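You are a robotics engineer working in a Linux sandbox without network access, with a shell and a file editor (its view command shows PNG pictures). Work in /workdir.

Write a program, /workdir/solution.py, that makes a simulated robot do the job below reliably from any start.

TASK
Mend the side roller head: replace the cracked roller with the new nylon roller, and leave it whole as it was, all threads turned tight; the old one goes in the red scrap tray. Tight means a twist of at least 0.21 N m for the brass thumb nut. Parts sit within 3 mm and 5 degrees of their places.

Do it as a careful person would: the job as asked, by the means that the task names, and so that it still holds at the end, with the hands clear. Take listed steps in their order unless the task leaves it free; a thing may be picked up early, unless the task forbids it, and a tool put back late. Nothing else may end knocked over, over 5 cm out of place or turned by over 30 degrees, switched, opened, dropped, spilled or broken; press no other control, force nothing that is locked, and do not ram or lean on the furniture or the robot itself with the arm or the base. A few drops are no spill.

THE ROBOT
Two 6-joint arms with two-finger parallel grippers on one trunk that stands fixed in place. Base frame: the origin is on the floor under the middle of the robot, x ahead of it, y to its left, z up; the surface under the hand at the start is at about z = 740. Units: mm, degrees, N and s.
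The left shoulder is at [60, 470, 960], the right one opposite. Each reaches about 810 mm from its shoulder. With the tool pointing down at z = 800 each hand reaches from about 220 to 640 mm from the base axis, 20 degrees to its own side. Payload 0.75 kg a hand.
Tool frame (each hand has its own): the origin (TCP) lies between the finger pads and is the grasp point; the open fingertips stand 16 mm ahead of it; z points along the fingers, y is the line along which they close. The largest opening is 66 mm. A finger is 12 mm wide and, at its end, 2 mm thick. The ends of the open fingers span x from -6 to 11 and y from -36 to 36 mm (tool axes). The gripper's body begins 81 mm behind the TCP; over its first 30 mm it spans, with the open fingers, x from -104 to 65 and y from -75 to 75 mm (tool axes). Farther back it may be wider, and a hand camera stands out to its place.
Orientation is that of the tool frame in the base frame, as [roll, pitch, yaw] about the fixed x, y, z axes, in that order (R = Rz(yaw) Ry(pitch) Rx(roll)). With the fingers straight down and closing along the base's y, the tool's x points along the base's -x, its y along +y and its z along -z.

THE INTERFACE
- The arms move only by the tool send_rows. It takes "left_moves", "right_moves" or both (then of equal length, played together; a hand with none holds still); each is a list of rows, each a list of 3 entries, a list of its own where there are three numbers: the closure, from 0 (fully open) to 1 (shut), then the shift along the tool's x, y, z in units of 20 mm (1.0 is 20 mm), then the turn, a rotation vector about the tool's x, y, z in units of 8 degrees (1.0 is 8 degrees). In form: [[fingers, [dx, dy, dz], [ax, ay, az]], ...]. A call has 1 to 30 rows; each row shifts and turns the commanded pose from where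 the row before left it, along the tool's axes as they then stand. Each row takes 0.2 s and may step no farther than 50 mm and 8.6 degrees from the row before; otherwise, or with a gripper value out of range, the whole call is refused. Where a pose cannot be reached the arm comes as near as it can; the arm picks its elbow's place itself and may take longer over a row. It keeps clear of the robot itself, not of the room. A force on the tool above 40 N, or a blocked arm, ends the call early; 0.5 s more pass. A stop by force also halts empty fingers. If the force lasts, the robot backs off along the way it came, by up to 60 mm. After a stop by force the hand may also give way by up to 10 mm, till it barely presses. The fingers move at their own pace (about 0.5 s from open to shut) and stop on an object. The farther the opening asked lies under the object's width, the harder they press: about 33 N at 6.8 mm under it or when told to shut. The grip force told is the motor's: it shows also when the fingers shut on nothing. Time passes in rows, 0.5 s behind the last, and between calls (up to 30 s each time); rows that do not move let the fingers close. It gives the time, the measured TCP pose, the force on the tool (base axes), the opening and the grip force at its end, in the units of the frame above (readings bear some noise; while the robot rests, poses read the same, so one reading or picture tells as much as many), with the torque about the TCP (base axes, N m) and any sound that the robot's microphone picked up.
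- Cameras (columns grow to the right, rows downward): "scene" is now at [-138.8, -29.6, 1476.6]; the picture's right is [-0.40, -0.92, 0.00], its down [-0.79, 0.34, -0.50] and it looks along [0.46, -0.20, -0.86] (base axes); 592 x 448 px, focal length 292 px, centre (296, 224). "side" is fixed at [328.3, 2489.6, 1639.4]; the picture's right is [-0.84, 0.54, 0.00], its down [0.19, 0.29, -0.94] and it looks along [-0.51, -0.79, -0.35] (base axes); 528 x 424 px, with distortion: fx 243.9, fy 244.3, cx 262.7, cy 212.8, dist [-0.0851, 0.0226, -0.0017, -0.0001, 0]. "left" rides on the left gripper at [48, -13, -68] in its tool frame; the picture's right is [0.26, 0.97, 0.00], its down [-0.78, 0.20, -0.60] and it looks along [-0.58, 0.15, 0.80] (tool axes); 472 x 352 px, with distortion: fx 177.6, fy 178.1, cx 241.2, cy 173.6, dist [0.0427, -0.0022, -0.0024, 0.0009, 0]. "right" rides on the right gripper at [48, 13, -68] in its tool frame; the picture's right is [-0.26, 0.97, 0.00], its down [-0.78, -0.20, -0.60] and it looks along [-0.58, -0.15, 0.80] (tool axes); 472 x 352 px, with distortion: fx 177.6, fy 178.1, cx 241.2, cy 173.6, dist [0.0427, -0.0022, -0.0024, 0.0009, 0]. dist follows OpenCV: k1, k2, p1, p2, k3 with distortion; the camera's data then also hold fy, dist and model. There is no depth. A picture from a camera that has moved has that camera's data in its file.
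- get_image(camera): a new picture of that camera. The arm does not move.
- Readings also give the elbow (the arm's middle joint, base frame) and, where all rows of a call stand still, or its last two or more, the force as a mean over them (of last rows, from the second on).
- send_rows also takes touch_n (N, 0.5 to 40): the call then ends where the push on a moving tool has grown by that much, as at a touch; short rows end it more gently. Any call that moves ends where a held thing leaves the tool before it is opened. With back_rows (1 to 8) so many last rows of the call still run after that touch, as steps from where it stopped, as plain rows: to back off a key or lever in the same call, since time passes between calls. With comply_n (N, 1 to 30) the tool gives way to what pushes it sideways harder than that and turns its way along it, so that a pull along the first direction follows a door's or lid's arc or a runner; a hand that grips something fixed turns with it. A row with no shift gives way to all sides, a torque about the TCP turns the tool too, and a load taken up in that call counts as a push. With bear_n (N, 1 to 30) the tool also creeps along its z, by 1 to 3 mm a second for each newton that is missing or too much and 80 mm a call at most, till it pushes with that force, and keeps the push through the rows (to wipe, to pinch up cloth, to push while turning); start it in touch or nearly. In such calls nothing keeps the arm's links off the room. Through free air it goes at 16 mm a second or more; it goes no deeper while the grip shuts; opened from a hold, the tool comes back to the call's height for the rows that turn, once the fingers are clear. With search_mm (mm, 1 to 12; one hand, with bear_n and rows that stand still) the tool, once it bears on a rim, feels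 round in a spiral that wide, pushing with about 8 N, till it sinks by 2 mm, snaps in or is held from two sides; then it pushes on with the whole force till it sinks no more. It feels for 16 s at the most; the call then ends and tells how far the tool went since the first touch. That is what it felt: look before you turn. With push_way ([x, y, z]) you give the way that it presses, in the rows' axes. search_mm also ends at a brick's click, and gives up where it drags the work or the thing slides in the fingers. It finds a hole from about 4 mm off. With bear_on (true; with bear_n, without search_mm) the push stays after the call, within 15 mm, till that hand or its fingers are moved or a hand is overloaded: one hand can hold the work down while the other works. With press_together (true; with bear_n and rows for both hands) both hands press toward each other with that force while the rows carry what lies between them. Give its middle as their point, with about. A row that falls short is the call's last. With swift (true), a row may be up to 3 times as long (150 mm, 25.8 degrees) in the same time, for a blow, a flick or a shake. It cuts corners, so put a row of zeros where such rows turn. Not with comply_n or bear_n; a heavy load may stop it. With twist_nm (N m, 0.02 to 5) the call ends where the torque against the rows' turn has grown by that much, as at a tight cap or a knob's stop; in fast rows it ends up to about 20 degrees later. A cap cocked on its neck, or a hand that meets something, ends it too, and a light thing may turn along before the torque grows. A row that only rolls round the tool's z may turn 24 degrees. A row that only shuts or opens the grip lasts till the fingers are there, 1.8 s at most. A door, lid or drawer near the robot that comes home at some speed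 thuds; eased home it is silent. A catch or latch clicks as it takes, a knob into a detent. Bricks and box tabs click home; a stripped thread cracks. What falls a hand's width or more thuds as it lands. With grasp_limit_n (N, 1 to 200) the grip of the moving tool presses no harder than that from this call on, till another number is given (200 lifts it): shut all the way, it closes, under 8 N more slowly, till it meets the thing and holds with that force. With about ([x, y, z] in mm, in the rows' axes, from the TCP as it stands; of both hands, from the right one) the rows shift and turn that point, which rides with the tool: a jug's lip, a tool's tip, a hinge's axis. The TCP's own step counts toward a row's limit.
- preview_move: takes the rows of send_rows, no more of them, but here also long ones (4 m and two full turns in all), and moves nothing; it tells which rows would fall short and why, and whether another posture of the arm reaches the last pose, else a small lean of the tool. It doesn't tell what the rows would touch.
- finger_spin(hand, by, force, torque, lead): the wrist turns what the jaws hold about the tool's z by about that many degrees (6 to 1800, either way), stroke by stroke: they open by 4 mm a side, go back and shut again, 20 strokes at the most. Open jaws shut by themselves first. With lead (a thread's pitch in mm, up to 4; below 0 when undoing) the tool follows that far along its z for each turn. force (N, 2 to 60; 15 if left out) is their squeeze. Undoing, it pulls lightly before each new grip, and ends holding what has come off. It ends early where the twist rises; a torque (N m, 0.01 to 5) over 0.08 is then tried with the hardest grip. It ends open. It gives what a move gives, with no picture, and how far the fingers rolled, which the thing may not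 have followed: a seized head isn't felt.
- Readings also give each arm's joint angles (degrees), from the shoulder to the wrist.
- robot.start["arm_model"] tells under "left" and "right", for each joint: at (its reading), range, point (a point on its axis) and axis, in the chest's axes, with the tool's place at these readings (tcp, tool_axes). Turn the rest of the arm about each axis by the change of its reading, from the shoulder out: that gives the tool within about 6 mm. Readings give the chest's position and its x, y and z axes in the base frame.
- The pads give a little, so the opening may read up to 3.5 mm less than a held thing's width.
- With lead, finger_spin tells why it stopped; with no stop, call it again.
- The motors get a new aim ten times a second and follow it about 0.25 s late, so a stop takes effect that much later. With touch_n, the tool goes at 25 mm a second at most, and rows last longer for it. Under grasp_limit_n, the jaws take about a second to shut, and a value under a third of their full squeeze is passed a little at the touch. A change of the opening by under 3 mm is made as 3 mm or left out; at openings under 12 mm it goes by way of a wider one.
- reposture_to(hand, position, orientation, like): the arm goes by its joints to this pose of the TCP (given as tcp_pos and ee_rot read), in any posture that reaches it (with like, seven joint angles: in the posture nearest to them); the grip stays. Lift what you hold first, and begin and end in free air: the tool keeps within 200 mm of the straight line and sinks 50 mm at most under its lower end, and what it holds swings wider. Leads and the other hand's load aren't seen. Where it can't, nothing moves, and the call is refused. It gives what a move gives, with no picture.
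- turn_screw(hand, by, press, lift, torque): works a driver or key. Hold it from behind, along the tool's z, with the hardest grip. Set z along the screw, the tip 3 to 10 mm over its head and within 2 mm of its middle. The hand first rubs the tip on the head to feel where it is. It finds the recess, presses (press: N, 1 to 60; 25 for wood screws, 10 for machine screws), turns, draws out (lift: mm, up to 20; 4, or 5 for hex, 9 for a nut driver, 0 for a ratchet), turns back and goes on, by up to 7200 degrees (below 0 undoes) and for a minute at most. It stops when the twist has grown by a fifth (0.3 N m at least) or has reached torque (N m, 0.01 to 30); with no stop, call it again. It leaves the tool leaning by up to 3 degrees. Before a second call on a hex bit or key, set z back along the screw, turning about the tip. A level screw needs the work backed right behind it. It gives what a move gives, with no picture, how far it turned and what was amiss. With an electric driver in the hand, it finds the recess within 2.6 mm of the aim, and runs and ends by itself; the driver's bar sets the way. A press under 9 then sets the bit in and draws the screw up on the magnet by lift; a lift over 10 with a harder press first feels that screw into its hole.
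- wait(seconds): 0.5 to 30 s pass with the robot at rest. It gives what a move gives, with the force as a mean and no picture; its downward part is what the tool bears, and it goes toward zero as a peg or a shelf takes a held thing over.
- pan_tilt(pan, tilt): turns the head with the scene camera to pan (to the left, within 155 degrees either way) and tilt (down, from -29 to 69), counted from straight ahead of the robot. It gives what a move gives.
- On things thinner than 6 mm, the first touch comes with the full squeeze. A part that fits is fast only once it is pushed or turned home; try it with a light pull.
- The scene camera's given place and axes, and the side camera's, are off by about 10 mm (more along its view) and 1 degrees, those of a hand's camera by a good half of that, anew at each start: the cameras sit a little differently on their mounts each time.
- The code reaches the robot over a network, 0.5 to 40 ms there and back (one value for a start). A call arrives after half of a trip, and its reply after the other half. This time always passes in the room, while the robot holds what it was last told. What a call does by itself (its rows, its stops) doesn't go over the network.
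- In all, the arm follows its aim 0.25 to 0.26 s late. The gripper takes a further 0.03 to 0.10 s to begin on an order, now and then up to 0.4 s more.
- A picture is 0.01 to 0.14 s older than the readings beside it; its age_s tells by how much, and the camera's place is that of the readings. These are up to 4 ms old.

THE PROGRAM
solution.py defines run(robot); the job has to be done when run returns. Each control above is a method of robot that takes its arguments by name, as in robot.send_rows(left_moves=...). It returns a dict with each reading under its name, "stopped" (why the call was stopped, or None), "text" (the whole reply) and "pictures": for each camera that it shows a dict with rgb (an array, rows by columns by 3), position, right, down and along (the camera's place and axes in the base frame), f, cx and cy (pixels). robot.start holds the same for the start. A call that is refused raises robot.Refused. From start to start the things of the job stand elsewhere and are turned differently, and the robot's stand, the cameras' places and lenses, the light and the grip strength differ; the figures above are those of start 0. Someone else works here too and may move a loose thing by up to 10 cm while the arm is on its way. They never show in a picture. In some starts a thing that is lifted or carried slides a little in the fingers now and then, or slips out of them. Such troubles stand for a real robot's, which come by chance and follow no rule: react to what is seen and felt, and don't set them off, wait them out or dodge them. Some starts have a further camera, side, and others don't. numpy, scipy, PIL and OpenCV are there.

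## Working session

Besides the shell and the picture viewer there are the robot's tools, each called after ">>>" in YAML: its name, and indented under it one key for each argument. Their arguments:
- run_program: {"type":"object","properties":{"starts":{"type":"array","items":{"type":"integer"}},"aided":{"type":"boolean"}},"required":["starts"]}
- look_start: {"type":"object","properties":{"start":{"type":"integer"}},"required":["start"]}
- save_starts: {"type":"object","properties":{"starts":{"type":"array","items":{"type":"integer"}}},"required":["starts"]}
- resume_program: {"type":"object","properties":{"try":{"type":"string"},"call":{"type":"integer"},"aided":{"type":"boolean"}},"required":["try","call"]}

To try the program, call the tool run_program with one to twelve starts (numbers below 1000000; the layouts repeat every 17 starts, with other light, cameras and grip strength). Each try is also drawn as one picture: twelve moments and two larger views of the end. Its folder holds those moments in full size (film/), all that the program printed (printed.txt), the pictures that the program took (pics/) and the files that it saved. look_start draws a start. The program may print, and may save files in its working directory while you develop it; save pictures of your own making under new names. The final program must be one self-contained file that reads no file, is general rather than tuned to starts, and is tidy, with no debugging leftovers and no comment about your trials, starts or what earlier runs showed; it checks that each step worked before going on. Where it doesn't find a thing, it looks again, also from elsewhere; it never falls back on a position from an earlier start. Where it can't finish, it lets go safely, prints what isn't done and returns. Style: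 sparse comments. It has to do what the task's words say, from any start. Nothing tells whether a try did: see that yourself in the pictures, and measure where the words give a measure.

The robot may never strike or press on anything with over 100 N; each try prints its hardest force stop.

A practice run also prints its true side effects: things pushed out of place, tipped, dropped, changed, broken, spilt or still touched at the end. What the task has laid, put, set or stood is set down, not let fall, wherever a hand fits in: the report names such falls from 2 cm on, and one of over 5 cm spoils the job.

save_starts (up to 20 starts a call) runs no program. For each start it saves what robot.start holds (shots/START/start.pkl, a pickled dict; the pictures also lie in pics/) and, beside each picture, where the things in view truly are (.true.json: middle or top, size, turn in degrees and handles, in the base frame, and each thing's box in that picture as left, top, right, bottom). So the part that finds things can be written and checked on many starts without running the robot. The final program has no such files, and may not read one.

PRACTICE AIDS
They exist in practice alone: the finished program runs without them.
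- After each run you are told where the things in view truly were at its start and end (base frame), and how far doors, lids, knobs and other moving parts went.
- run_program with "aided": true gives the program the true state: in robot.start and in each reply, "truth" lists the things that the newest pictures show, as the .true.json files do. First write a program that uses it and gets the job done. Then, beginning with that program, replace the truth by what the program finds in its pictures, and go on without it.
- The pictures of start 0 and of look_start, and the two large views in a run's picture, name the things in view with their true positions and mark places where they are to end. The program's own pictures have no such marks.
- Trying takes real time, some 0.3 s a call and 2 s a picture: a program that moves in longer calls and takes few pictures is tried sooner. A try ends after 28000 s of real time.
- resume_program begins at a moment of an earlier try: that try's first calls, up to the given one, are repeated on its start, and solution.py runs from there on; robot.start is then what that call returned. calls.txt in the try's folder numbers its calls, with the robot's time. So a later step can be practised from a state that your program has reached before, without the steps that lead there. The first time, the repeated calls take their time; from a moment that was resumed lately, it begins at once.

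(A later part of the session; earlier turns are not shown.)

```bash
cd /workdir && sed -n 1,420p src/d_job.py
```

```text
# ---------------------------------------------------------------- parts

PITCH = 1.25
THREAD_TOP = 112.
TIGHT, FIRM = .29, .38
OVER_HEAD, OVER_BENCH = 134., 50.
LEANS = range(-39, 46, 6)
HEAD = Box((-28, -113, 0), (28, 113, 121))
FOOT = Box((-42, -150, 0), (42, 150, 16))
LEAFLET = Box((160, -400, 60), (400, 400, 265))
PLATFORM = Box((-300, -700, 0), (190, 700, 92))
TRAY_WALLS = [Box((x, -70, 0), (x + 3, 70, 30)) for x in (-60, 57)] + [Box((-60, y, 0), (60, y + 3, 30)) for y in (-70, 67)]
AIMS = [(-170, -350), (-170, -150), (-160, 50), (-160, 230), (-100, 400), (20, -420), (40, -200), (50, 0), (50, 200)]


def brass(r, g, b):
    return (r > 1.9 * b) & (g > 1.45 * b) & (g > .58 * r) & (r > 1.1 * g)


def red(r, g, b):
    return (r > 1.9 * g) & (r > 1.9 * b) & (g < 1.4 * b)


def golden(c):
    return c[0] > 1.6 * c[2]


def yellowed(c):
    return c[0] > 1.2 * c[2]


def grey(c):
    return c[0] < 1.4 * c[2]


def white(c):
    return c.min() > 1.1


def gripper(width):
    """Points on the hull of the fingers, the gripper's body and the camera, in the tool frame."""
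    fingers = [(x, side * min(width / 2 + 2 + .43 * back, 75), 16 - back) for back in range(0, 100, 12)
               for side in (-1, 1) for x in (-2 - .37 * back, 3, 8 + .2 * back)]
    body = np.mgrid[-104:66:13, -75:76:15, -111:-80:30].reshape(3, -1).T
    camera = np.mgrid[35:66:15, -36:37:12, -55:-54].reshape(3, -1).T
    return np.vstack([fingers, body, camera])


class Part:
    """A part with its seat, the top of its post and its present pose.

    Standing, it is gripped with the fingertips `tips` above its foot, where it is `width` wide. Fallen over, it
    is gripped at the height `belt`; on its side it tilts by `side`. `looks` tests its colour against the bench's."""

    def __init__(self, name, shape, seat, rim, looks, tips, width, belt, side):
        self.name, self.shape, self.seat, self.rim, self.looks = name, shape, seat, rim, looks
        self.tips, self.width, self.belt, self.side = tips, width, belt, side
        self.pose, self.on_head = seat, True
        self.opening = min(2 * shape.hi[1] + 20, 66)

    def grasp(self, lean):
        return shift(z=self.tips + 6) @ pointing(lean) @ shift(z=-10)

    def hull(self):
        x, y, z = self.shape.hi
        if self.shape is BAR:
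            return np.array([(a, b, c) for a in np.linspace(-x, x, 12) for b in (-y, y) for c in (0, z)])
        return np.vstack([circle(x, height)[0][::3] for height in (0, z)])

    def ways_to_lie(self):
        if self.shape is BAR:
            return [yawed(yaw) for yaw in range(-180, 0, 10)]
        return [shift(), lying(self.shape, 180)] + [yawed(yaw) @ lying(self.shape, self.side) for yaw in range(0, 360, 30)]

    def settled(self, pose):
        """The pose split into an upright frame on the ground and the nearest attitude in which the part rests."""
        angle = min((0, self.side, 180), key=lambda angle: abs(angle - tilt(pose)))
        attitude = lying(self.shape, angle)
        centre = middle(self.shape, pose) - middle(self.shape, attitude)
        return shift(*centre) @ yawed(bearing(pose[:, 2 if angle == self.side else 0])), attitude

    def axis(self, pose):
        """The level direction across which the jaws have to close; None if any will do."""
        if self.shape is BAR or 30 < tilt(pose) < 150:
            return bearing(pose[:, 0 if self.shape is BAR else 2])

    def least_tilt(self, held):
        """The tilt nearest to upright at which the part can be set down from this grip and will not fall back."""
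        angle = np.clip(lean_in(held), LEANS[0], LEANS[-1]) - lean_in(held)
        return angle if abs(angle) < 28 else np.sign(angle) * (max(abs(angle), self.side) if abs(angle) < 108 else 180)


def thumb_nut(name, y):
    return Part(name, NUT, shift(0, y, 105), POSTS[y], golden, tips=4, width=29, belt=10.5, side=90)


def tie_bar():
    return Part('tie bar', BAR, shift(z=93) @ yawed(-90), max(POSTS.values()), grey, tips=4, width=28, belt=10, side=28)


def steel_roller(y):
    return Part('steel roller', STEEL, shift(0, y, 64), POSTS[y], grey, tips=8, width=45.5, belt=22, side=77)


def nylon_roller(y):
    return Part('nylon roller', NYLON, shift(0, y, 24), POSTS[y], white, tips=27, width=42, belt=7, side=107)


# ---------------------------------------------------------------- the job

class Job:
    def __init__(self, robot):
        self.robot = robot
        self.arms = self.left, self.right = Arm(robot, 'left'), Arm(robot, 'right')
        self.nuts = [thumb_nut('right thumb nut', min(POSTS)), thumb_nut('left thumb nut', max(POSTS))]
        self.bar = tie_bar()
        self.steels, self.nylons = [steel_roller(y) for y in POSTS], [nylon_roller(y) for y in POSTS]
        self.parts = self.nylons + self.steels + [self.bar] + self.nuts
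        self.tray = self.active = None

    # ---- seeing

    def head_bodies(self, but=None):
        return [(BASE, shift())] + AXLES + [(p.shape, p.pose) for p in self.parts if p.on_head and p is not but]

    def covers(self, arm, T=None, but=None):
        """What hides things in the picture: the held part and, given its pose T, the head."""
        held = [(arm.load.shape, inv(arm.mount) @ arm.held)] if arm.load else []
        return held + [(shape, T @ pose) for shape, pose in (self.head_bodies(but) if T is not None else [])]

    def observe(self, arm):
        """Take a picture; measure the held part and correct the arm's model from what shows of the head."""
        view = arm.look()
        if arm.load:
            self.measure_load(arm, view)
        T, A = arm.expect(view)
        for slide, cov in ((0, arm.cov), (14, arm.cov + PLAY)):
            fit = Fit(view, T, A @ cov @ A.T, self.head_bodies(), self.covers(arm), slide)
            view.anchored = fit.quality > .6 and fit.count > (120 if slide else 60) and fit.surprise < 7
            if view.anchored:
                arm.cov = cov
                arm.learn(fit.x, fit.cov, A)
                break
        view.T = inv(arm.camera(view))
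        return view

    def measure_load(self, arm, view):
        yaw = .5 if arm.load.shape is BAR else .01
        for slide, cov in ((0, spread(1.5, 1, 1.5, 2, 4, yaw)), (24, spread(5, 1, 5, 2, 10, yaw))):
            fit = Fit(view, inv(arm.mount) @ arm.held, cov, [(arm.load.shape, shift())], slide=slide)
            if fit.quality > .55:
                arm.held = arm.mount @ fit.T
                return

    def calibrate(self, arm):
        """Measure where the hand camera really sits."""
        for aim in ((380, 250), (330, 330), (420, 200)):
            self.travel(arm, arm.vantage([aim[0], aim[1] * np.sign(arm.shoulder()[1]), 0], 260, 10))
            views = []
            for width in (18, 66):
                arm.grip(width)
                views.append(arm.look())
            arm.mount, quality = find_mount(views, arm.given)
            if quality > .8:
                return
        raise Failed(f'the {arm.side} camera does not make out its fingers')

    def find_head(self, arm, aims):
        """Look for two brass nuts at the right distance with the head's outline under them."""
        for aim in aims:
            self.travel(arm, arm.vantage([*aim, 60], 280, 28))
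            view = arm.look()
            T, eye = inv(arm.camera(view)), arm.camera(view)[:3, 3]
            nuts = [view.on_plane(T, blob.mean(0), 118) for blob in view.blobs(brass, 25)[:8]]
            for p, q in combinations(nuts, 2):
                row = (q - p) * np.sign(q[1] - p[1])
                if not 130 < np.linalg.norm(row) < 220:
                    continue
                middle = eye + ((p + q) / 2 - eye) * 170 / np.linalg.norm(row)
                fit = Fit(view, T @ shift(*middle) @ yawed(bearing(row) - 90), spread(5, 5, 8, 3, 3, 3),
                          [(shape, shift(z=-118) @ pose) for shape, pose in self.head_bodies()],
                          reaches=(8, 6, 4, 3, 2, 2))
                if fit.quality > .55:
                    arm.anchor(view, fit.T @ shift(z=-118))
                    self.travel(arm, arm.vantage([0, 0, 60], 200, 25))
                    view = self.observe(arm)
                    if view.anchored:
                        return view
                    raise Failed(f'the {arm.side} camera has lost sight of the head')
        raise Failed('the roller head is not to be seen')

    def find_cracked(self, view):
        """The post whose nylon roller has yellowed."""
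        yellow = []
        for roller in self.nylons:
            uv = outline(view, view.T @ roller.seat, [(NYLON, shift())], self.covers(self.right, view.T, roller))[1]
            r, g, b = np.median(view.colours((uv + uv.mean(0)) / 2), 0) if len(uv) > 10 else np.ones(3)
            yellow.append((r + g) / (2 * b))
        if max(yellow) < 1.2 * np.median(yellow):
            raise Failed('none of the rollers looks cracked')
        return int(np.argmax(yellow))

    def find_tray(self, arm):
        aims = [(0, -230), (0, -380), (-130, -300), (0, 230), (-180, 0)]
        aims = aims if self.tray is None else [self.tray[:2, 3]] + aims
        for _ in range(8):
            self.travel(arm, arm.vantage([*aims.pop(0), 0], 230, 20))
            view = self.observe(arm)
            for blob in view.blobs(red, 400)[:2]:
                middle, sides, angle = cv2.minAreaRect(view.on_plane(view.T, blob, 22)[:, :2].astype(np.float32))
                if 105 < min(sides) < 150 and 125 < max(sides) < 175:
                    self.tray = shift(*middle) @ yawed(angle + 90 * (sides[0] > sides[1]))
                    return
                if 50 < min(sides) and max(sides) < 200 and np.hypot(*middle) < 500:
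                    aims.insert(0, np.array(middle) + 25 * unit(middle - arm.shoulder()[:2]))
            if not aims:
                break
        raise Failed('the scrap tray is not to be seen')

    def colours_around(self, arm, view, place):
        points = apply(view.T @ place, np.vstack([circle(r, 0)[0] for r in (15, 30, 45)]))
        uv = view.pixels(points)
        return view.colours(uv[view.shows(uv) & ~covered(points, self.covers(arm))]) + 5

    def fit_part(self, arm, view, part, guess, slide=0):
        """How well the loose part shows near the guess, and its pose there."""
        ground, attitude = part.settled(guess)
        cov = spread(5, 5, 5, 2, 6 if part.shape is BAR else 2, .01 if part.axis(attitude) is None else 8)
        bodies = [(part.shape, attitude)]
        fit = Fit(view, view.T @ ground, cov, bodies, self.covers(arm, view.T, part), slide)
        if fit.quality < .4 or fit.count < .4 * len(silhouette(fit.T, bodies)) or not part.looks(tint(view, fit.uv)):
            return 0, guess
        ground = inv(view.T) @ fit.T
        pose = (ground if tilt(ground) > 4 else upright(ground)) @ attitude
        known = [middle(p.shape, p.pose) for p in self.parts if p is not part and p.shape is part.shape]
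        if ground[2, 3] < -12 or any(np.linalg.norm(middle(part.shape, pose) - point) < 18 for point in known):
            return 0, guess
        return fit.quality, pose

    def fit_any_way(self, arm, view, part, guess, slide=0):
        """As fit_part, but a roller or nut may turn out to lie in another way than guessed."""
        quality, pose = self.fit_part(arm, view, part, guess, slide)
        if not quality or part.shape is BAR:
            return quality, pose
        fits = [self.fit_part(arm, view, part, part.settled(pose)[0] @ way, 8) for way in part.ways_to_lie()]
        best = max(fits, key=lambda fit: fit[0])
        return best if best[0] > quality + .05 else (quality, pose)

    def spot(self, arm, part, guess):
        """Take a picture from close by. True if the part shows near the guess."""
        quality, pose = self.fit_any_way(arm, self.observe(arm), part, guess, 18)
        if quality >= .6:
            part.pose = pose
        return quality >= .6

    def sightings(self, arm, part):
        """Take a picture from afar. Gives the poses where the part seems to lie, on the bench or on the head."""
        view = self.observe(arm)
        places = [shift(x, y) for x in range(-300, 251, 50) for y in range(-600, 501, 50)]
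        places += [shift(0, y, z) for y in range(-100, 101, 50) for z in (64, 105)]
        nodes = [place @ way for place in places if apart(place, inv(view.T)) < 380 for way in part.ways_to_lie()]
        if part.shape is BAR:
            nodes += [shift(x, y) @ yawed(yaw) @ lying(BAR, part.side) for x in range(-75, 76, 50)
                      for y in range(-175, 176, 50) for yaw in range(0, 360, 10)]
        fits = [self.fit_any_way(arm, view, part, guess)
                for guess in sweep(view, view.T, part.shape, nodes, self.covers(arm, view.T))]
        return [pose for quality, pose in sorted(fits, key=lambda fit: -fit[0]) if quality >= .6]

    def locate(self, arm, part):
        """Look closely at the loose part's last place, then all around, and closely at whatever may be it."""
        last = part.pose[:2, 3]
        guesses, ruled_out = [part.pose], []
        aims = [last + 50 * unit(arm.shoulder()[:2] - last)] + sorted(AIMS, key=lambda aim: np.hypot(*aim - last))
        while guesses or aims:
            point = middle(part.shape, guesses[0]) if guesses else np.r_[aims.pop(0), 0]
            viewer = arm if arm.stretch(arm.facing(point) @ pointing(20)) < SPAN else self.nearer(part, shift(*point))
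            if guesses:
                poses = (viewer.vantage(point, far, 12) for far in range(130 if part.shape is BAR else 85, 400, 15))
                self.travel(viewer, next(pose for pose in poses if self.room(viewer, apply(pose, gripper(66))) > 20))
                if self.spot(viewer, part, guesses.pop(0)):
                    return
            else:
                self.travel(viewer, viewer.vantage(point, 270, 3))
                guesses = [pose for pose in self.sightings(viewer, part)
                           if sum(apart(pose, other) < 20 for other in ruled_out) < 2][:3]
                ruled_out += guesses
        raise Failed(f'the {part.name} is not to be seen')

    def height_on_post(self, arm, view, part):
        """How far above its seat the part shows on its post; None if it does not show there."""
        cov = spread(.7, .7, 3, 1, 1, .5 if part.shape is BAR else .01)
        fits = [Fit(view, view.T @ shift(z=z) @ part.seat, cov, [(part.shape, shift())], self.covers(arm, view.T, part))
                for z in np.arange(0, part.rim - part.seat[2, 3], 6)]
        fit = max(fits, key=lambda fit: fit.quality)
        pose = inv(view.T) @ fit.T
        return pose[2, 3] - part.seat[2, 3] if fit.quality > .55 and apart(pose, part.seat) < 3 else None

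    def check_post(self, arm, part):
        """Look whether the part is on its post. True if it sits right down on its seat."""
        for distance, lean in ((110, 35), (150, 45)):
            self.travel(arm, arm.vantage(part.seat[:3, 3] * [1, 1, 0] + 100 * UP, distance, lean))
            height = self.height_on_post(arm, self.observe(arm), part)
            if height is not None:
                part.pose, part.on_head = shift(z=height * (height > 2.5)) @ part.seat, True
                return height <= 2.5
        part.on_head = False
        return False

    # ---- planning

    def room(self, arm, points, but=None):
        """The least distance from the points to the things on and around the bench."""
        things = [(FOOT, shift()), (LEAFLET, shift()), (PLATFORM, inv(arm.head) @ shift(z=BENCH_Z))]
        things += [(Box((-8, -8, 0), (8, 8, top)), shift(0, y)) for y, top in POSTS.items()]
        things += [(p.shape, p.pose) for p in self.parts if p is not but] + [(wall, self.tray) for wall in TRAY_WALLS]
        return min(shape.distance(apply(inv(pose), points)).min() for shape, pose in things)

    def turned(self, arm, part, pose):
        """An upright pose of the part, turned toward the arm as far as the part's symmetry allows."""
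        ahead = arm.facing(pose[:3, 3])
        return ahead @ yawed(wrapped(bearing(pose[:, 0]) - bearing(ahead[:, 0]), 180) if part.shape is BAR else 0)

    def lean_for(self, arm, part, pose, height):
        """The least lean with which the arm holds the part at that height over the pose."""
        above = shift(z=height - pose[2, 3]) @ pose
        return next((lean for lean in range(46) if arm.stretch(above @ part.grasp(lean)) <= SPAN), 90)

    def nearer(self, part, pose):
        return min(self.arms, key=lambda arm: arm.stretch(self.turned(arm, part, pose) @ part.grasp(0)))

    def ease(self, arm, part, grasp):
        """The room that the open hand has at a grasp; none if the arm is ill placed for it."""
        room = self.room(arm, apply(grasp, gripper(part.opening)), part)
        return room if room and arm.suits(shift(z=20) @ grasp) else 0

    def grips(self, arm, part, pose, leans):
        """The ways to grip a loose part: the hand's yaw, its lean, and how far from the middle it takes hold."""
        axis, ahead = part.axis(pose), bearing(arm.shoulder() - pose[:3, 3])
        yaws = range(-125, 126, 25) if axis is None else [wrapped(axis - ahead), wrapped(axis - ahead + 180)]
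        return [(yaw, lean, 0) for yaw in yaws for lean in leans]

    def grasp_for(self, arm, part, pose, grip):
        """The tool's pose for that grip, with the fingertips clear of the ground."""
        yaw, lean, along = grip
        point = apply(pose, [along, 0, part.tips + 6 if tilt(pose) < 30 else part.belt])
        yaw += bearing(arm.shoulder() - point)
        if part.axis(pose) is not None:
            yaw += wrapped(part.axis(pose) - yaw, 180)
        grasp = shift(*point) @ yawed(yaw) @ pointing(lean) @ shift(z=-10)
        sunk = part.settled(pose)[0][2, 3] + 1 - apply(grasp, [(-2, 0, 16), (8, 0, 16)])[:, 2].min()
        return shift(z=max(sunk, 0)) @ grasp

    def tilt_after(self, arm, part, pose, grip):
        return abs(part.least_tilt(inv(self.grasp_for(arm, part, pose, grip)) @ pose))

    def plain_grip(self, arm, part, pose, least=0):
        """A grip with which this hand can go on to fit the part; None if it has to be moved or stood up first."""
        grips = sorted(self.grips(arm, part, pose, range(least, least + 17, 2)), key=lambda g: g[1] + abs(g[0]) / 5)
        return next((grip for margin in (12, 6) for grip in grips
                     if tilt(pose) < 6 and self.ease(arm, part, self.grasp_for(arm, part, pose, grip)) > margin), None)

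    def any_grip(self, part):
        """The hand and grip that bring the loose part nearest to upright. The bar may be taken off its middle."""
        pose = part.pose
        choices = [(arm, grip) for arm in self.arms for grip in self.grips(arm, part, pose, LEANS)]
        choices.sort(key=lambda c: 2 * self.tilt_after(c[0], part, pose, c[1]) + abs(c[1][1]) + abs(c[1][0]) / 5)
        for along in (0, 30, -30, 60, -60, 90, -90) if part.shape is BAR else (0,):
            for margin in (10, 5, 1):
                for arm, (yaw, lean, _) in choices:
                    if self.ease(arm, part, self.grasp_for(arm, part, pose, (yaw, lean, along))) > margin:
                        return arm, (yaw, lean, along)
        raise Failed(f'the {part.name} lies where no hand can take it')

    def serves(self, arm, part, place, users):
        """Whether the work can go on from that place: the users take the part there, or this hand tips it further."""
        ground, attitude = part.settled(place)
        pose = ground @ attitude
        if tilt(pose) < 1:
            return all(self.lean_for(user, part, self.turned(user, part, pose), 100) <= 5
                       and self.plain_grip(user, part, pose) for user in users)
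        return any(self.tilt_after(arm, part, pose, grip) < tilt(pose) - 45
                   and self.ease(arm, part, self.grasp_for(arm, part, pose, grip)) > 16
                   for grip in self.grips(arm, part, pose, (LEANS[0], LEANS[-1])))

    def free_places(self, arm, part, users):
        """Poses on the bench for the held part, roomy ones first. The far right is kept for the bar."""
        attitude = lying(part.shape, part.least_tilt(arm.held))
        yaws, right = ((0,), -300) if part.shape is BAR else (range(-100, 101, 25), -120)
        near = shift(-110, right if arm is self.right else 200)
        for first, around, margin in ((right, 45, 18), (-360, 22, 8)):
            grid = [(shift(x, y), yaw) for x in range(-215, -79, 15) for y in range(first, 301, 20) for yaw in yaws]
            for spot, yaw in sorted(grid, key=lambda entry: apart(entry[0], near) + abs(entry[1]) / 3):
                place = self.turned(arm, part, spot @ yawed(90)) @ yawed(yaw) @ attitude
                if (self.room(arm, apply(place, part.hull()), part) > around
                        and self.ease(arm, part, place @ inv(arm.held)) > margin and self.serves(arm, part, place, users)):
                    yield place

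    # ---- moving

    def park(self, arm):
        side = np.sign(arm.shoulder()[1])
        self.travel(arm, arm.facing(apply(inv(arm.head), [260, 350 * side, BENCH_Z + 260])) @ pointing(0))
        self.active = None

    def travel(self, arm, goal):
        """Go up, across and down to the goal. A load is carried low where nothing tall is near."""
        if self.active not in (None, arm):
            self.park(self.active)
        self.active = arm
        hull = np.vstack([gripper(arm.width)] + ([apply(arm.held, arm.load.hull())] if arm.load else []))
        path = []
        for pose in arm.between(arm.pose(), goal, 24):
            points = apply(pose, hull)
            tall = (HEAD.distance(points * [1, 1, 0]) < 40) | (apply(arm.head, points)[:, 0] < PLATFORM.hi[0] + 10)
            rise = (np.where(tall | (not arm.load), OVER_HEAD, OVER_BENCH) - points[:, 2]).max()
            path.append(arm.within_reach(shift(z=rise) @ pose) if rise > 0 else pose)
        if arm.go(*path, goal):
            raise Failed(f'the {arm.side} arm has met something on its way')
```

```bash
cd /workdir && sed -n 420,800p src/d_job.py
```

```text
            raise Failed(f'the {arm.side} arm has met something on its way')

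    def clasp(self, arm, part):
        """Shut the fingers on the part. False if they do not hold it."""
        arm.grip(0)
        if arm.holds(part):
            arm.take_on(part, inv(arm.pose()) @ part.pose)
        else:
            arm.grip(part.opening)
        return arm.load is part

    def let_go(self, arm, pose, on_head=False):
        part, arm.load = arm.load, None
        part.pose, part.on_head = pose, on_head
        arm.grip(part.opening)

    def rise(self, arm, height):
        arm.go(arm.within_reach(shift(z=height) @ arm.pose()), step=12)

    def reach_for(self, arm, part, grasp):
        """Bring the open fingers down around a part on the head."""
        over = max(part.rim, part.pose[2, 3] + part.shape.hi[2]) - apply(grasp, [0, 0, 16])[2]
        self.travel(arm, arm.within_reach(shift(z=over + 50) @ grasp))
        arm.grip(part.opening)
        self.observe(arm)
        arm.go(shift(z=max(over + 12, 24)) @ grasp, step=12)
        if not self.observe(arm).anchored:
            raise Failed(f'the {arm.side} camera has lost sight of the head')
        arm.go(arm.above(grasp, 20), step=8, lead=1)
        if not arm.glide(grasp):
            raise Failed(f'something is in the way of the {part.name}')

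    def draw_off(self, arm, part):
        """Lift the held part straight up off its post."""
        pose = upright(arm.pose() @ arm.held)
        clear = shift(*(part.seat - pose)[:2, 3], part.rim + 14 - pose[2, 3]) @ pose @ inv(arm.held)
        for _ in range(4):
            arm.go(clear, step=6)
            if (arm.pose() @ arm.held)[2, 3] > part.rim + 6:
                self.observe(arm)
                return
        self.let_go(arm, part.seat, True)
        raise Failed(f'the {part.name} does not come off its post')

    def take_off(self, arm, part):
        pose = self.turned(arm, part, part.pose)
        lean = self.lean_for(arm, part, pose, part.rim + 20)
        for _ in range(3):
            self.reach_for(arm, part, pose @ part.grasp(lean))
            if self.clasp(arm, part):
                return self.draw_off(arm, part)
        raise Failed(f'the fingers find no hold on the {part.name}')

    def pick_up(self, arm, part, grip):
        """True if the loose part is still where it was seen and comes up in the fingers."""
        before = part.pose
        self.travel(arm, shift(z=40) @ self.grasp_for(arm, part, before, grip))
        arm.grip(part.opening)
        if not self.spot(arm, part, before) or apart(before, part.pose) > 12 or tilt(inv(before) @ part.pose) > 20:
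            return False
        grasp = self.grasp_for(arm, part, part.pose, grip)
        arm.go(shift(z=20) @ grasp, step=8, lead=1)
        arm.go(grasp, step=5, lead=1, touch_n=12)
        if arm.miss(grasp)[2] < -5 or not self.clasp(arm, part):
            return False
        if grip[2]:
            self.pull_clear(arm)
            return False
        pose = arm.pose() @ arm.held
        arm.go(shift(z=30) @ (upright(pose) if part.shape is BAR else pose) @ inv(arm.held), step=10)
        self.observe(arm)
        return True

    def pull_clear(self, arm):
        """Slide the gripped part along the bench to where there is most room, and let go of it."""
        part, grasp = arm.load, arm.pose()

        def room_after(move):
            return min(self.ease(arm, part, move @ grasp), self.room(arm, apply(move @ grasp @ arm.held, part.hull()), part))

        ways = [rot([0, 0, angle])[:, 0] for angle in range(0, 360, 20)]
        way = max(ways, key=lambda way: sum(room_after(shift(*way * far)) for far in (15, 30, 45, 60)))
        arm.go(shift(*way * 60) @ grasp, step=6, lead=1, touch_n=15)
        self.let_go(arm, arm.pose() @ arm.held)

    def lower(self, arm, pose, within=2.):
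        """Lower the held part toward the pose until it bears on something; give its height over the pose."""
        height = (arm.pose() @ arm.held)[2, 3] - pose[2, 3]
        for _ in range(6):
            touched = arm.go(shift(z=-8) @ pose @ inv(arm.held), step=4, lead=0, touch_n=4)
            before, height = height, (arm.pose() @ arm.held)[2, 3] - pose[2, 3]
            if touched and height < within or before - height < 1:
                break
        return height

    def set_down(self, arm, place, ground=None):
        """Stand the held part at the place. False if the ground there has another colour or lies higher."""
        self.travel(arm, shift(z=45) @ place @ inv(arm.held))
        view = self.observe(arm)
        if ground and ground(*self.colours_around(arm, view, place).T).mean() < .85:
            return False
        arm.go(shift(z=15) @ place @ inv(arm.held), step=10)
        if self.lower(arm, place, 4) > 9:
            self.rise(arm, 30)
            return False
        self.let_go(arm, arm.pose() @ arm.held)
        self.rise(arm, 45)
        return True

    def put_aside(self, arm, users=()):
        part = arm.load
        taken = []
        for place in self.free_places(arm, part, users):
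            if any(apart(place, other) < 50 for other in taken):
                continue
            if self.set_down(arm, place):
                return
            taken.append(place)
        raise Failed(f'there is no room on the bench for the {part.name}')

    def slip_on(self, arm, part, rest):
        """Put the held part over its post and lower it to the height where it rests."""
        seat, enough = self.turned(arm, part, part.seat), max(2, (part.rim - rest) / 10)
        rim, bottom = shift(z=part.rim - seat[2, 3]) @ seat, shift(z=rest - seat[2, 3]) @ seat
        aside = shift(y=-2 * arm.mount[1, 3] * (part.shape is BAR))
        for _ in range(4):
            self.travel(arm, arm.within_reach(shift(z=45) @ rim @ inv(arm.held) @ aside))
            self.observe(arm)
            arm.go(arm.above(rim @ inv(arm.held), 26), step=10)
            if not self.observe(arm).anchored:
                continue
            arm.glide(rim @ inv(arm.held), 4)
            height = self.lower(arm, bottom)
            for _ in range(3):
                if height < enough:
                    break
                arm.rows([STILL] * 5, bear_n=5, search_mm=3, push_way=(-arm.pose()[2, :3]).tolist())
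                before, height = height, self.lower(arm, bottom)
                if before - height < 2 or apart(arm.pose() @ arm.held, seat) > 8:
                    break
            if height < enough and apart(arm.pose() @ arm.held, seat) < 8:
                return
            self.draw_off(arm, part)
        raise Failed(f'the {part.name} does not go onto its post')

    # ---- threads

    def strokes(self, arm, nut):
        """The grip in the middle of a stroke, the stroke's axis and half its sweep.

        A nearly upright hand just rolls. One that has to lean swings about the post, in short strokes.
        The fingertips keep their height over the tie bar while the nut runs along its thread."""
        pose = arm.facing(nut.seat[:3, 3] + (9 - nut.tips) * UP)
        lean = self.lean_for(arm, nut, pose, pose[2, 3] + 5)
        if lean <= 6:
            grasp = pose @ nut.grasp(lean)
            return grasp, grasp[:3, 2], 160
        return pose @ nut.grasp(self.lean_for(arm, nut, pose @ yawed(45), pose[2, 3] + 5)), -UP, 45

    def stroke_pose(self, arm, nut, angle):
        grasp, axis, _ = self.strokes(arm, nut)
        return turn_about(apply(grasp, [0, 0, 10]), axis * angle) @ grasp

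    def angle(self, arm, nut):
        grasp, axis, _ = self.strokes(arm, nut)
        return gap(grasp, arm.pose())[3:] @ axis

    def swing(self, arm, nut, start, end, pace=24, press=0., arch=0., **options):
        """Set the fingers, then turn the hand between two angles of the stroke. True if stopped early."""
        if self.strokes(arm, nut)[2] > 90:
            n = int(abs(end - start) / pace) + 1
            return arm.rows([STILL] + [np.array([0, 0, press, 0, 0, end - start]) / n] * n, **options)
        poses = [shift(z=arch * np.sin(np.pi * t ** .7) - press * t) @ self.stroke_pose(arm, nut, start + (end - start) * t)
                 for t in np.linspace(0, 1, int(abs(end - start) / 7.5) + 2)]
        return arm.follow(poses[1:], origin=poses[0], first=[STILL], **options)

    def swing_open(self, arm, nut, angle):
        """A leaning hand sags as the arm draws in, so it goes back in an arch."""
        arm.closure, start = 1 - 42 / 66, self.angle(arm, nut)
        if self.swing(arm, nut, start, angle, arch=abs(angle - start) / 13, twist_nm=.2):
            raise Failed(f'the fingers have caught on something beside the {nut.name}')
        self.centre_on(arm, nut, angle)

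    def centre_on(self, arm, nut, angle):
        for allowed in (2, 4, 4):
            miss = arm.miss(self.stroke_pose(arm, nut, angle)) * [1, 1, 1, 0]
            if np.linalg.norm(miss) > allowed:
                arm.trim(.6 * miss)

    def stroke(self, arm, nut, start, end, **options):
        """Go back to the start with open fingers and turn the nut to the end. True if stopped early."""
        self.swing_open(arm, nut, start)
        arm.closure = 1 - 18 / 66
        if self.swing(arm, nut, start, end, **options):
            arm.grip(42)
            self.centre_on(arm, nut, self.angle(arm, nut))
            return True
        if not arm.holds(nut):
            raise Failed(f'the fingers find no hold on the {nut.name}')
        height = np.clip(nut.pose[2, 3] + (start - end) / 360 * PITCH, nut.seat[2, 3], THREAD_TOP)
        nut.pose = shift(z=height - nut.seat[2, 3]) @ nut.seat
        return False

    def reach_for_nut(self, arm, nut):
        """The hand stops a little high, as it settles once the wrist turns. Gives half a stroke's sweep."""
        grasp, _, half = self.strokes(arm, nut)
        self.reach_for(arm, nut, shift(z=4) @ grasp)
        return half

    def unscrew(self, arm, nut):
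        half = self.reach_for_nut(arm, nut)
        for turns in (max(THREAD_TOP - nut.pose[2, 3], 0) / PITCH + .7, 1, 1, 2, 2):
            for _ in range(int(np.ceil((360 * turns - half) / (2 * half)))):
                self.stroke(arm, nut, half, -half)
            self.stroke(arm, nut, half, 0)
            before = arm.pose()
            arm.go(shift(z=24) @ before, step=5, touch_n=10)
            if arm.pose()[2, 3] > before[2, 3] + 6:
                arm.take_on(nut, inv(before) @ nut.pose)
                return self.draw_off(arm, nut)
        raise Failed(f'the {nut.name} does not come off')

    def screw_down(self, arm, nut):
        """Run the nut down, then tighten it in small steps. True if it has taken the twist."""
        half = self.reach_for_nut(arm, nut)
        for i in range(int(9 * 180 / half)):
            pace = 24 if nut.pose[2, 3] > nut.seat[2, 3] + 2.5 else 8
            if self.stroke(arm, nut, -half, half, pace=pace, press=2 * (2 * i * half < 360), twist_nm=.15):
                break
        self.stroke(arm, nut, -30, -22)
        felt = [0]
        while len(felt) < 15 and felt[-1] < FIRM:
            arm.rows([np.r_[0, 0, 0, -4 * arm.pose()[2, :3]], STILL])
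            felt.append(arm.twist_felt())
        self.swing_open(arm, nut, 0)
        self.rise(arm, 45)
        return max(felt) > TIGHT

    # ---- the steps

    def make_handy(self, arm, part, least=0):
        """Find a loose part, and move it or tip it until it stands where this hand can take it. Gives that grip."""
        for _ in range(8):
            self.locate(arm, part)
            grip = self.plain_grip(arm, part, part.pose, least)
            if grip:
                return grip
            helper, grip = self.any_grip(part)
            if self.pick_up(helper, part, grip):
                self.put_aside(helper, [arm])
        raise Failed(f'the {part.name} does not come to stand within reach')

    def take(self, arm, part, least=0):
        if part.on_head:
            return self.unscrew(arm, part) if part.shape is NUT else self.take_off(arm, part)
        if not any(self.pick_up(arm, part, self.make_handy(arm, part, least)) for _ in range(5)):
            raise Failed(f'the fingers find no hold on the {part.name}')

    def lay_ready(self, part):
        """Get the part off the head and onto a free place where the hand that is to fit it can take it."""
        arm = self.nearer(part, part.seat)
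        if not part.on_head:
            self.make_handy(arm, part)
            if self.room(arm, apply(part.pose, part.hull()), part) > 20 and not self.in_tray(part):
                return
        self.take(arm, part)
        self.put_aside(arm, [arm])

    def in_tray(self, part):
        return (abs(middle(part.shape, inv(self.tray) @ part.pose)) < (50, 60, 40)).all()

    def scrap(self, part):
        arm = self.nearer(part, part.seat)
        if not part.on_head:
            self.locate(arm, part)
            if self.in_tray(part):
                return
        self.find_tray(arm)
        self.take(arm, part)
        if not self.set_down(arm, arm.facing(self.tray[:3, 3] + 4 * UP), red):
            raise Failed('the scrap tray is not free below the hand')

    def fit_on(self, part):
        arm = self.nearer(part, part.seat)
        rest = THREAD_TOP if part.shape is NUT else part.seat[2, 3]
        if not part.on_head or part.pose[2, 3] > rest + 2.5:
            self.take(arm, part, self.lean_for(arm, part, self.turned(arm, part, part.seat), part.rim + 26))
            self.slip_on(arm, part, rest)
            self.let_go(arm, shift(z=rest - part.seat[2, 3]) @ part.seat, True)
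            self.rise(arm, part.rim + 45 - rest - part.tips)
        tight = part.shape is not NUT or self.screw_down(arm, part)
        if not self.check_post(arm, part):
            if part.shape is NUT and part.on_head and tight:
                self.unscrew(arm, part)
            raise Failed(f'the {part.name} does not sit on its seat')
        if not tight:
            raise Failed(f'the {part.name} is not tight')

    def survey(self):
        self.calibrate(self.left)
        self.calibrate(self.right)
        view = self.find_head(self.right, [(470, -80), (470, -200), (450, 50), (380, -120), (560, -120), (470, -320)])
        post = self.find_cracked(view)
        self.old, self.new, self.steel = self.nylons[post], nylon_roller(list(POSTS)[post]), self.steels[post]
        self.old.name, self.old.looks = 'cracked roller', yellowed
        self.new.name, self.new.on_head, self.new.pose = 'new nylon roller', False, shift(-100, 200)
        self.find_tray(self.right)
        self.left.head = self.right.head
        self.find_head(self.left, [(0, 0), (0, -70), (-50, 40), (50, -20)])
        self.parts.append(self.new)

    def steps(self):
        right_nut, left_nut = self.nuts
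        return [('lay the new roller ready', self.lay_ready, self.new),
                ('take off the left thumb nut', self.lay_ready, left_nut),
                ('take off the right thumb nut', self.lay_ready, right_nut),
                ('take off the tie bar', self.lay_ready, self.bar),
                ('take off the steel roller', self.lay_ready, self.steel),
                ('put the cracked roller in the scrap tray', self.scrap, self.old),
                ('fit the new roller', self.fit_on, self.new),
                ('refit the steel roller', self.fit_on, self.steel),
                ('refit the tie bar', self.fit_on, self.bar),
                ('refit and tighten the right thumb nut', self.fit_on, right_nut),
                ('refit and tighten the left thumb nut', self.fit_on, left_nut)]

    # ---- troubles

    def free_hand(self):
        """Set down what the working hand still holds, or note where it lost it, and bring the hand clear."""
        arm = self.active
        if arm is None:
            return
        part, arm.load = arm.load, None
        arm.rows([STILL] * 3)
        if part and arm.holds(part):
            arm.load = part
            return self.put_aside(arm)
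        if part:
            below = upright(arm.pose() @ arm.held)
            part.pose = shift(z=-below[2, 3]) @ below
        arm.grip(arm.width + 10)
        self.rise(arm, max(OVER_HEAD + 10 - (arm.pose() @ arm.tip())[2, 3], 5))
        arm.grip(66)

    def attempt(self, step, *parts):
        """Do a step. After a failure, look whether its part is on its post and try again."""
        for tries in range(6):
            try:
                if tries:
                    self.free_hand()
                    for part in parts:
                        if apart(part.pose, part.seat) < 40:
                            self.check_post(self.nearer(part, part.seat), part)
                return step(*parts)
            except Failed as failure:
                trouble = failure
        raise trouble

    def withdraw(self):
        self.free_hand()
        if self.active:
            self.park(self.active)


def run(robot):
    job, steps = Job(robot), None
    try:
        job.attempt(job.survey)
        steps = job.steps()
        while steps:
            job.attempt(*steps[0][1:])
            steps.pop(0)
        print('The roller is replaced and the head is whole again.')
    except (Failed, robot.Refused) as trouble:
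        left = '; '.join(step[0] for step in steps) if steps else 'the whole job'
        print(f'Stopped because {trouble}. Not done: {left}.')
    try:
        job.attempt(job.withdraw)
    except (Failed, robot.Refused) as trouble:
        print(f'The hands are not clear because {trouble}.')
```

```bash
cd /workdir && cat dev/harness.py dev/trace.py tmp/lib2.py dev/ed.py dev/t.sh dev/st.sh dev/sum.py dev/slips.py dev/vs.py tmp/after.py; nproc; free -g
```

```text
# ================= development harness =================
import sys, time, pickle, traceback
np.set_printoptions(precision=2, suppress=True, linewidth=220)
LOG = []
T0 = time.time()


class Proxy:
    def __init__(s, robot):
        s._r = robot; s.start = robot.start; s.Refused = robot.Refused; s.n = 0; s.t = robot.start.get('time_s', 0); s.truth = None
        LOG.append(('start', {}, robot.start))

    def __getattr__(s, name):
        def f(**k):
            r = getattr(s._r, name)(**k); s.n += 1; s.t = r.get('time_s', s.t); s.truth = r.get('truth') or s.truth
            LOG.append((name, k, r)); return r
        return f


def dump(view, name, uv=None, agrees=None, scale=2):
    img = cv2.resize(view.rgb, None, fx=scale, fy=scale, interpolation=cv2.INTER_CUBIC)
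    if uv is not None:
        for i, (u, v) in enumerate(uv):
            ok = agrees is None or agrees[i]
            cv2.circle(img, (int(round((u + .5) * scale - .5)), int(round((v + .5) * scale - .5))), 1, (0, 255, 0) if ok else (255, 0, 0), -1)
    cv2.imwrite(name + '.jpg', img[..., ::-1])


def say(*a):
    print(f'[{ROBOT.n} t={ROBOT.t:.0f} r={time.time() - T0:.0f}]', *a, flush=True)


def wrap(robot, body):
    global ROBOT
    ROBOT = Proxy(robot); old = sys.stdout; sys.stdout = open('out.txt', 'w')
    try:
        body(ROBOT)
    except Exception:
        traceback.print_exc(file=sys.stdout); print(traceback.format_exc()[-300:], file=old)
    finally:
        sys.stdout.flush(); sys.stdout = old
        pickle.dump(LOG, open('log.pkl', 'wb'))


# ================= development tracing =================
import os, functools
DEPTH=[0]; FITS=[]
def short(x):
    if isinstance(x,Arm): return x.side[0].upper()
    if isinstance(x,Part): return x.name
    if isinstance(x,View): return 'view'+('' if getattr(x,'anchored',0) else '(free)')
    if isinstance(x,np.ndarray) and x.shape==(4,4): return str(np.round(x[:3,3],1))
    if isinstance(x,np.ndarray): return 'array'
    if isinstance(x,(float,np.floating)): return f'{x:.2f}'
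    if isinstance(x,(tuple,list)): return '('+' '.join(short(y) for y in x[:3])+')'
    return str(x)
def state(arm):
    P=arm.pose(); s=f'tcp{P[:3,3].round(1)} w{arm.width}'
    if arm.load:
        Q=P@arm.held; s+=f' load{Q[:3,3].round(1)} tilt{rotvec(Q[:3,:3]@upright(Q)[:3,:3].T)[:2].round(1)}'+(f' yaw{bearing(Q[:,0]):.2f}' if arm.load.shape is BAR else '')
    return s+f" F{arm.reply[arm.side+'_ft_force']} tw{arm.twist_felt():.2f}"
def truth_of(name,near):
    t=ROBOT.truth or []; t=t if isinstance(t,list) else t['things']
    return [(a['centre'],a['yaw'],a['tilt']) for a in t if name.split()[-2 if 'roller' in name else -1] in a['name'] and 'centre' in a and 'black' not in a['name']]
def traced(cls,name,post=None):
    f=getattr(cls,name)
    def g(self,*a,**k):
        DEPTH[0]+=1
        try: r=f(self,*a,**k)
        except Exception as e:
            say(' '*DEPTH[0]+name,*map(short,a),'RAISED',type(e).__name__,e); raise
        finally: DEPTH[0]-=1
        arm=self if isinstance(self,Arm) else next((x for x in a if isinstance(x,Arm)),None)
        say(' '*DEPTH[0]+name,*map(short,a),'->',short(r),*([post(self,a,r)] if post else [state(arm)] if arm else []))
        return r
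    setattr(cls,name,g)
_fit=Fit.__init__
def fit_init(self,view,T,cov,bodies,*a,**k):
    _fit(self,view,T,cov,bodies,*a,**k); self.n=len(bodies); view.__dict__.setdefault('fits',[]).append(self)
Fit.__init__=fit_init
def show(view):
    F=[f for f in view.__dict__.get('fits',[]) if f.uv is not None]; G=[f for f in F if f.quality>.5] or F[-1:]
    view.__dict__.setdefault('no',ROBOT.n)
    dump(view,f'v{view.no:03d}',np.vstack([f.uv for f in G]) if G else None,np.concatenate([f.agrees for f in G]) if G else None)
    new=F[view.__dict__.get('told',0):]; view.told=len(F)
    return ' | '.join(f"{'head' if f.n>1 else 'part'} q{f.quality:.2f} n{f.count} x{f.x.round(1)}" for f in sorted(new,key=lambda f:-f.quality)[:3])
traced(Job,'observe',lambda j,a,r:show(r))
traced(Job,'spot',lambda j,a,r:short(a[2].pose)+' '+show(a[1]))
traced(Job,'height_on_post',lambda j,a,r:show(a[1]))
traced(Job,'find_tray',lambda j,a,r:short(j.tray))
traced(Job,'calibrate',lambda j,a,r:untwist(inv(a[0].given)@a[0].mount))
traced(Job,'find_head',lambda j,a,r:str(untwist(a[0].head))+str(a[0].errors[:6]))
for n in 'find_cracked plan_pick pull_clear swing_open clasp draw_off lower set_down slip_on stroke unscrew screw_down let_go reach_for regain'.split(): traced(Job,n)
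traced(Arm,'glide')
traced(Job,'colours_around',lambda j,a,r:f'n{len(r)} red{red(*r.T).mean():.2f}')
_rows=Arm.rows
def rows_(self,rows,**k):
    try: return _rows(self,rows,**k)
    finally:
        r=self.reply; e={a:b for a,b in r.items() if a not in ROBOT.start and a!='truth' and 'mean' not in a and 'allow' not in a and 'so far' not in a}
        e={a:b for a,b in e.items() if not(a.startswith('stopped in') and ('touch_n' in k or 'twist_nm' in k) and 'grew' in b)}
        if e: say('      NOTE',str(e)[:330],state(self) if 'search_mm' in k else '')
Arm.rows=rows_
def save(job,i):
    arms=job.arms
    for a in arms: a.robot=None
    job.robot=None
    import copyreg
    names={id(v):k for k,v in globals().items() if isinstance(v,(Box,Lathe)) or callable(v) and k in('golden','yellowed','grey','white')}
    class P(pickle.Pickler):
        def persistent_id(s,o):
            if isinstance(o,type) and o.__name__ in('Job','Arm','Part'): return o.__name__
            return names.get(id(o))
    P(open(f'job{i}.pkl','wb')).dump(job)
    for a in arms: a.robot=ROBOT
    job.robot=ROBOT; say(f'===== checkpoint {i} call {CALL0+ROBOT.n}')
def restore(path,note=True):
    class U(pickle.Unpickler):
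        def persistent_load(s,k): return globals()[k.replace('dark','grey')]
    job=U(open('/workdir/runs/'+path,'rb')).load(); job.robot=ROBOT
    for a in job.arms*note: a.robot=ROBOT; a.note(ROBOT.start)
    return job
def loud(step):
    def f():
        try: step()
        except Failed as e: say('FAILED TRY:',e); raise
    return f
def pick_checkpoint(robot):
    import glob,re
    global FROM,STEP,CALL0
    best=[]
    for d in sum([glob.glob('/workdir/runs/'+a+'*') for a in FROM.split()],[]):
        for t,i,c in re.findall(r't=(\d+).*checkpoint (\d+) call (\d+)',open(d+'/out.txt').read()):
            if abs(float(t)-robot.start['time_s'])<1.5:
                j=restore(os.path.basename(d)+f'/job{i}.pkl',False)
                best.append((sum(np.abs(np.array(a.reply[a.side+'_tcp_pos'])-robot.start[a.side+'_tcp_pos']).sum() for a in j.arms),-int(i),os.path.basename(d),int(c)))
    _,i,FROM,CALL0=min(best); STEP=-i; say('resuming',FROM,STEP,CALL0,_)
def body(robot):
    if FROM and robot.start['time_s']>0: pick_checkpoint(robot)
    else: globals()['FROM']=''
    job=restore(f'{FROM}/job{STEP}.pkl') if FROM else Job(robot)
    for i,(name,step) in enumerate(job.steps()):
        if i<STEP or i>=UNTIL: continue
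        save(job,i); say('=====',name); job.attempt(loud(step))
    save(job,UNTIL)
    if UNTIL>=12: job.attempt(job.withdraw); say('ALL DONE')
def run(robot): wrap(robot,body)
import sys,pickle,types,time,glob,copy
exec(''.join(open(f).read() for f in sorted(glob.glob('/workdir/src/*.py'))))
np.set_printoptions(precision=2,suppress=True,linewidth=200)
sys.path.insert(0,'/workdir/dev')
from sheet import sheet
def load_job(run,i):
    class U(pickle.Unpickler):
        def persistent_load(s,k): return globals()[k.replace('dark','grey')]
    return U(open(f'/workdir/runs/{run}/job{i}.pkl','rb')).load()
_L={}
def log(run):
    if run not in _L: _L[run]=pickle.load(open(f'/workdir/runs/{run}/log.pkl','rb'))
    return _L[run]
def view_at(run,n,job):
    L=log(run); name,k,r=L[n]; assert name=='get_image'
    arm=getattr(job,k['camera']); arm.note(next(L[j][2] for j in range(n,-1,-1) if 'left_tcp_pos' in L[j][2]))
    arm.robot=types.SimpleNamespace(get_image=lambda camera:r)
    return arm,arm.look()
def draw(view,uv=None,agrees=None,scale=3,box=None):
    img=cv2.resize(view.rgb,None,fx=scale,fy=scale,interpolation=cv2.INTER_CUBIC)
    if uv is not None:
        for i,(u,v) in enumerate(uv): cv2.circle(img,(int(round((u+.5)*scale-.5)),int(round((v+.5)*scale-.5))),1,(0,255,0) if agrees is None or agrees[i] else (255,0,0),-1)
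    if box is not None: img=img[box[1]*scale:box[3]*scale,box[0]*scale:box[2]*scale]
    return np.ascontiguousarray(img)
def sub(path, old, new):
    s=open(path).read(); assert s.count(old)==1, (path, old[:60], s.count(old)); open(path,'w').write(s.replace(old,new))
def between(path, a, b, new):
    s=open(path).read(); i=s.index(a); j=s.index(b,i); open(path,'w').write(s[:i]+new+s[j:])
G='/workdir/src/a_geo.py'; S='/workdir/src/b_see.py'; A='/workdir/src/c_arm.py'; J='/workdir/src/d_job.py'; T='/workdir/dev/trace.py'
#!/bin/bash
# t.sh run from to [width]: trace lines between two calls
awk -v a=$2 -v b=$3 '/^\[/{n=substr($1,2)+0} n>=a&&n<=b' runs/$1/out.txt | sed -E "s/ r=[0-9]+\]/]/; s/the force on the tool changed by as much as was asked[^}]*/touch/; s/; the commanded pose[^}]*//; s/ +/ /g; s/\[ /[/g; s/ \]/]/g" | cut -c1-${4:-200}
#!/bin/bash
dev/t.sh $1 $2 $3 400 | grep -E "stroke|swing_open|FAILED|reach_for|NOTE|height_on" | sed -E 's/ (left|right) thumb nut//; s/-> None //; s/ t=[0-9]+//' | cut -c1-${4:-130}
import sys,glob,re,os
for d in sorted(sum([glob.glob(f'runs/{a}*') for a in sys.argv[1:]],[]),key=lambda d:(d[:8],int(d.split('start')[1]))):
    if not os.path.exists(d+'/out.txt'): print(d,'no out'); continue
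    L=open(d+'/out.txt').read().splitlines(); done=any('ALL DONE' in l for l in L)
    cp=[re.search(r't=(\d+).*checkpoint (\d+) call (\d+)',l).groups() for l in L if 'checkpoint' in l]
    print('##',d[5:],'DONE' if done else 'NOT DONE',' '.join(f'{b}:{c}' for a,b,c in cp),'searches',sum('first touch' in l for l in L),[l for l in L if l.startswith('[')][-1].split(']')[0])
    n=0
    for l in L:
        odd='NOTE' in l and not any(k in l for k in('force on the tool changed by as much','first touch','torque against'))
        if 'FAILED TRY' in l or odd or l.startswith('<run_path>') or re.match(r'\w+Error',l) or ('glide' in l or 'clasp' in l or 'set_down' in l) and '-> False' in l:
            n+=1
            if n<9: print('   ',re.sub(r'; the commanded.*|r=\d+','',re.sub(r'\s+',' ',l))[:150])
    if n>=9: print('    ...',n)
exec(open('/workdir/tmp/lib2.py').read())
import re
np.set_printoptions(precision=0)
for d in sorted(sum([glob.glob('/workdir/runs/'+a+'*') for a in sys.argv[1:]],[])):
    run=d.split('/')[-1]; out=open(d+'/out.txt').read().splitlines()
    ev=[(int(re.match(r'\[(\d+)',l)[1]),i) for i,l in enumerate(out) if 'left the tool' in l]
    if not ev: continue
    L=log(run); j=load_job(run,max(int(f.split('job')[-1][:-4]) for f in glob.glob(d+'/job*.pkl')))
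    for n,i in ev:
        side=next(k for k in L[n][1] if k.endswith('_moves'))[:-6]; arm=getattr(j,side); arm.note(L[n][2]); P=arm.pose()
        step=[l for l in out[:i] if '=====' in l][-1].split('=====')[1].strip()
        key='brass' if 'nut' in step else 'bar' if 'bar' in step else 'steel' if 'steel' in step else 'crack' if 'crack' in step else 'nylon'
        k=n
        while not(L[k][0]=='send_rows' and side+'_moves' in L[k][1] and L[k][1][side+'_moves'][0][0]<.7): k-=1
        seen=[]
        for name,a,r in L[n:n+40]:
            for t in (r.get('truth') or []) if name=='get_image' else []:
                if key in t['name']:
                    c=np.array(t['centre'])-arm.head[:3,3]; e=(tuple((c/8).round()),round(t['tilt']/10))
                    if e not in [s[0] for s in seen] and not(abs(c[0])<4 and abs(abs(c[1])-85)<4 and t['tilt']<3 and c[2]<116 and key!='bar'): seen.append((e,f"{c} tilt{t['tilt']:.0f}"))
        print(run,n,step[:26],'tcp',P[:3,3],f"dt{L[n][2]['time_s']-L[k+1][2]['time_s']:.1f}",'->',*[s[1] for s in seen[:2]])
    _L.clear()
import sys,glob,cv2,numpy as np
run=sys.argv[1]; fs=sorted(glob.glob(f'runs/{run}/v*.jpg'))
sel=eval(sys.argv[2]) if len(sys.argv)>2 and sys.argv[2] else None
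if sel is not None: fs=[f for f in fs if int(f[-7:-4]) in sel]
cols=int(sys.argv[3]) if len(sys.argv)>3 else 3; sc=float(sys.argv[4]) if len(sys.argv)>4 else .6
ims=[]
for f in fs:
    im=cv2.resize(cv2.imread(f),None,fx=sc,fy=sc,interpolation=cv2.INTER_AREA); cv2.putText(im,f[-7:-4],(4,16),0,.55,(0,255,255),2); ims.append(im)
while len(ims)%cols: ims.append(ims[0]*0)
cv2.imwrite('tmp/sheet.png',np.vstack([np.hstack(ims[i:i+cols]) for i in range(0,len(ims),cols)]))
exec(open('/workdir/tmp/lib2.py').read())
ims=[]
for spec in sys.argv[1:]:
    run,n,k=spec.split(':'); L=log(run); c=0
    for m in range(int(n),len(L)):
        if L[m][0]=='get_image':
            im=L[m][2]['pictures'][L[m][1]['camera']]['rgb'][...,::-1].copy(); im=cv2.resize(im,(472,352)); cv2.putText(im,f'{run} {m}',(4,16),0,.5,(0,255,255),1); ims.append(im); c+=1
            if c>=int(k): break
while len(ims)%3: ims.append(ims[0]*0)
cv2.imwrite('tmp/sheet.png',np.vstack([np.hstack(ims[i:i+3]) for i in range(0,len(ims),3)]))
2
               total        used        free      shared  buff/cache   available
Mem:               3           0           3           0           0           3
Swap:              0           0           0
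```

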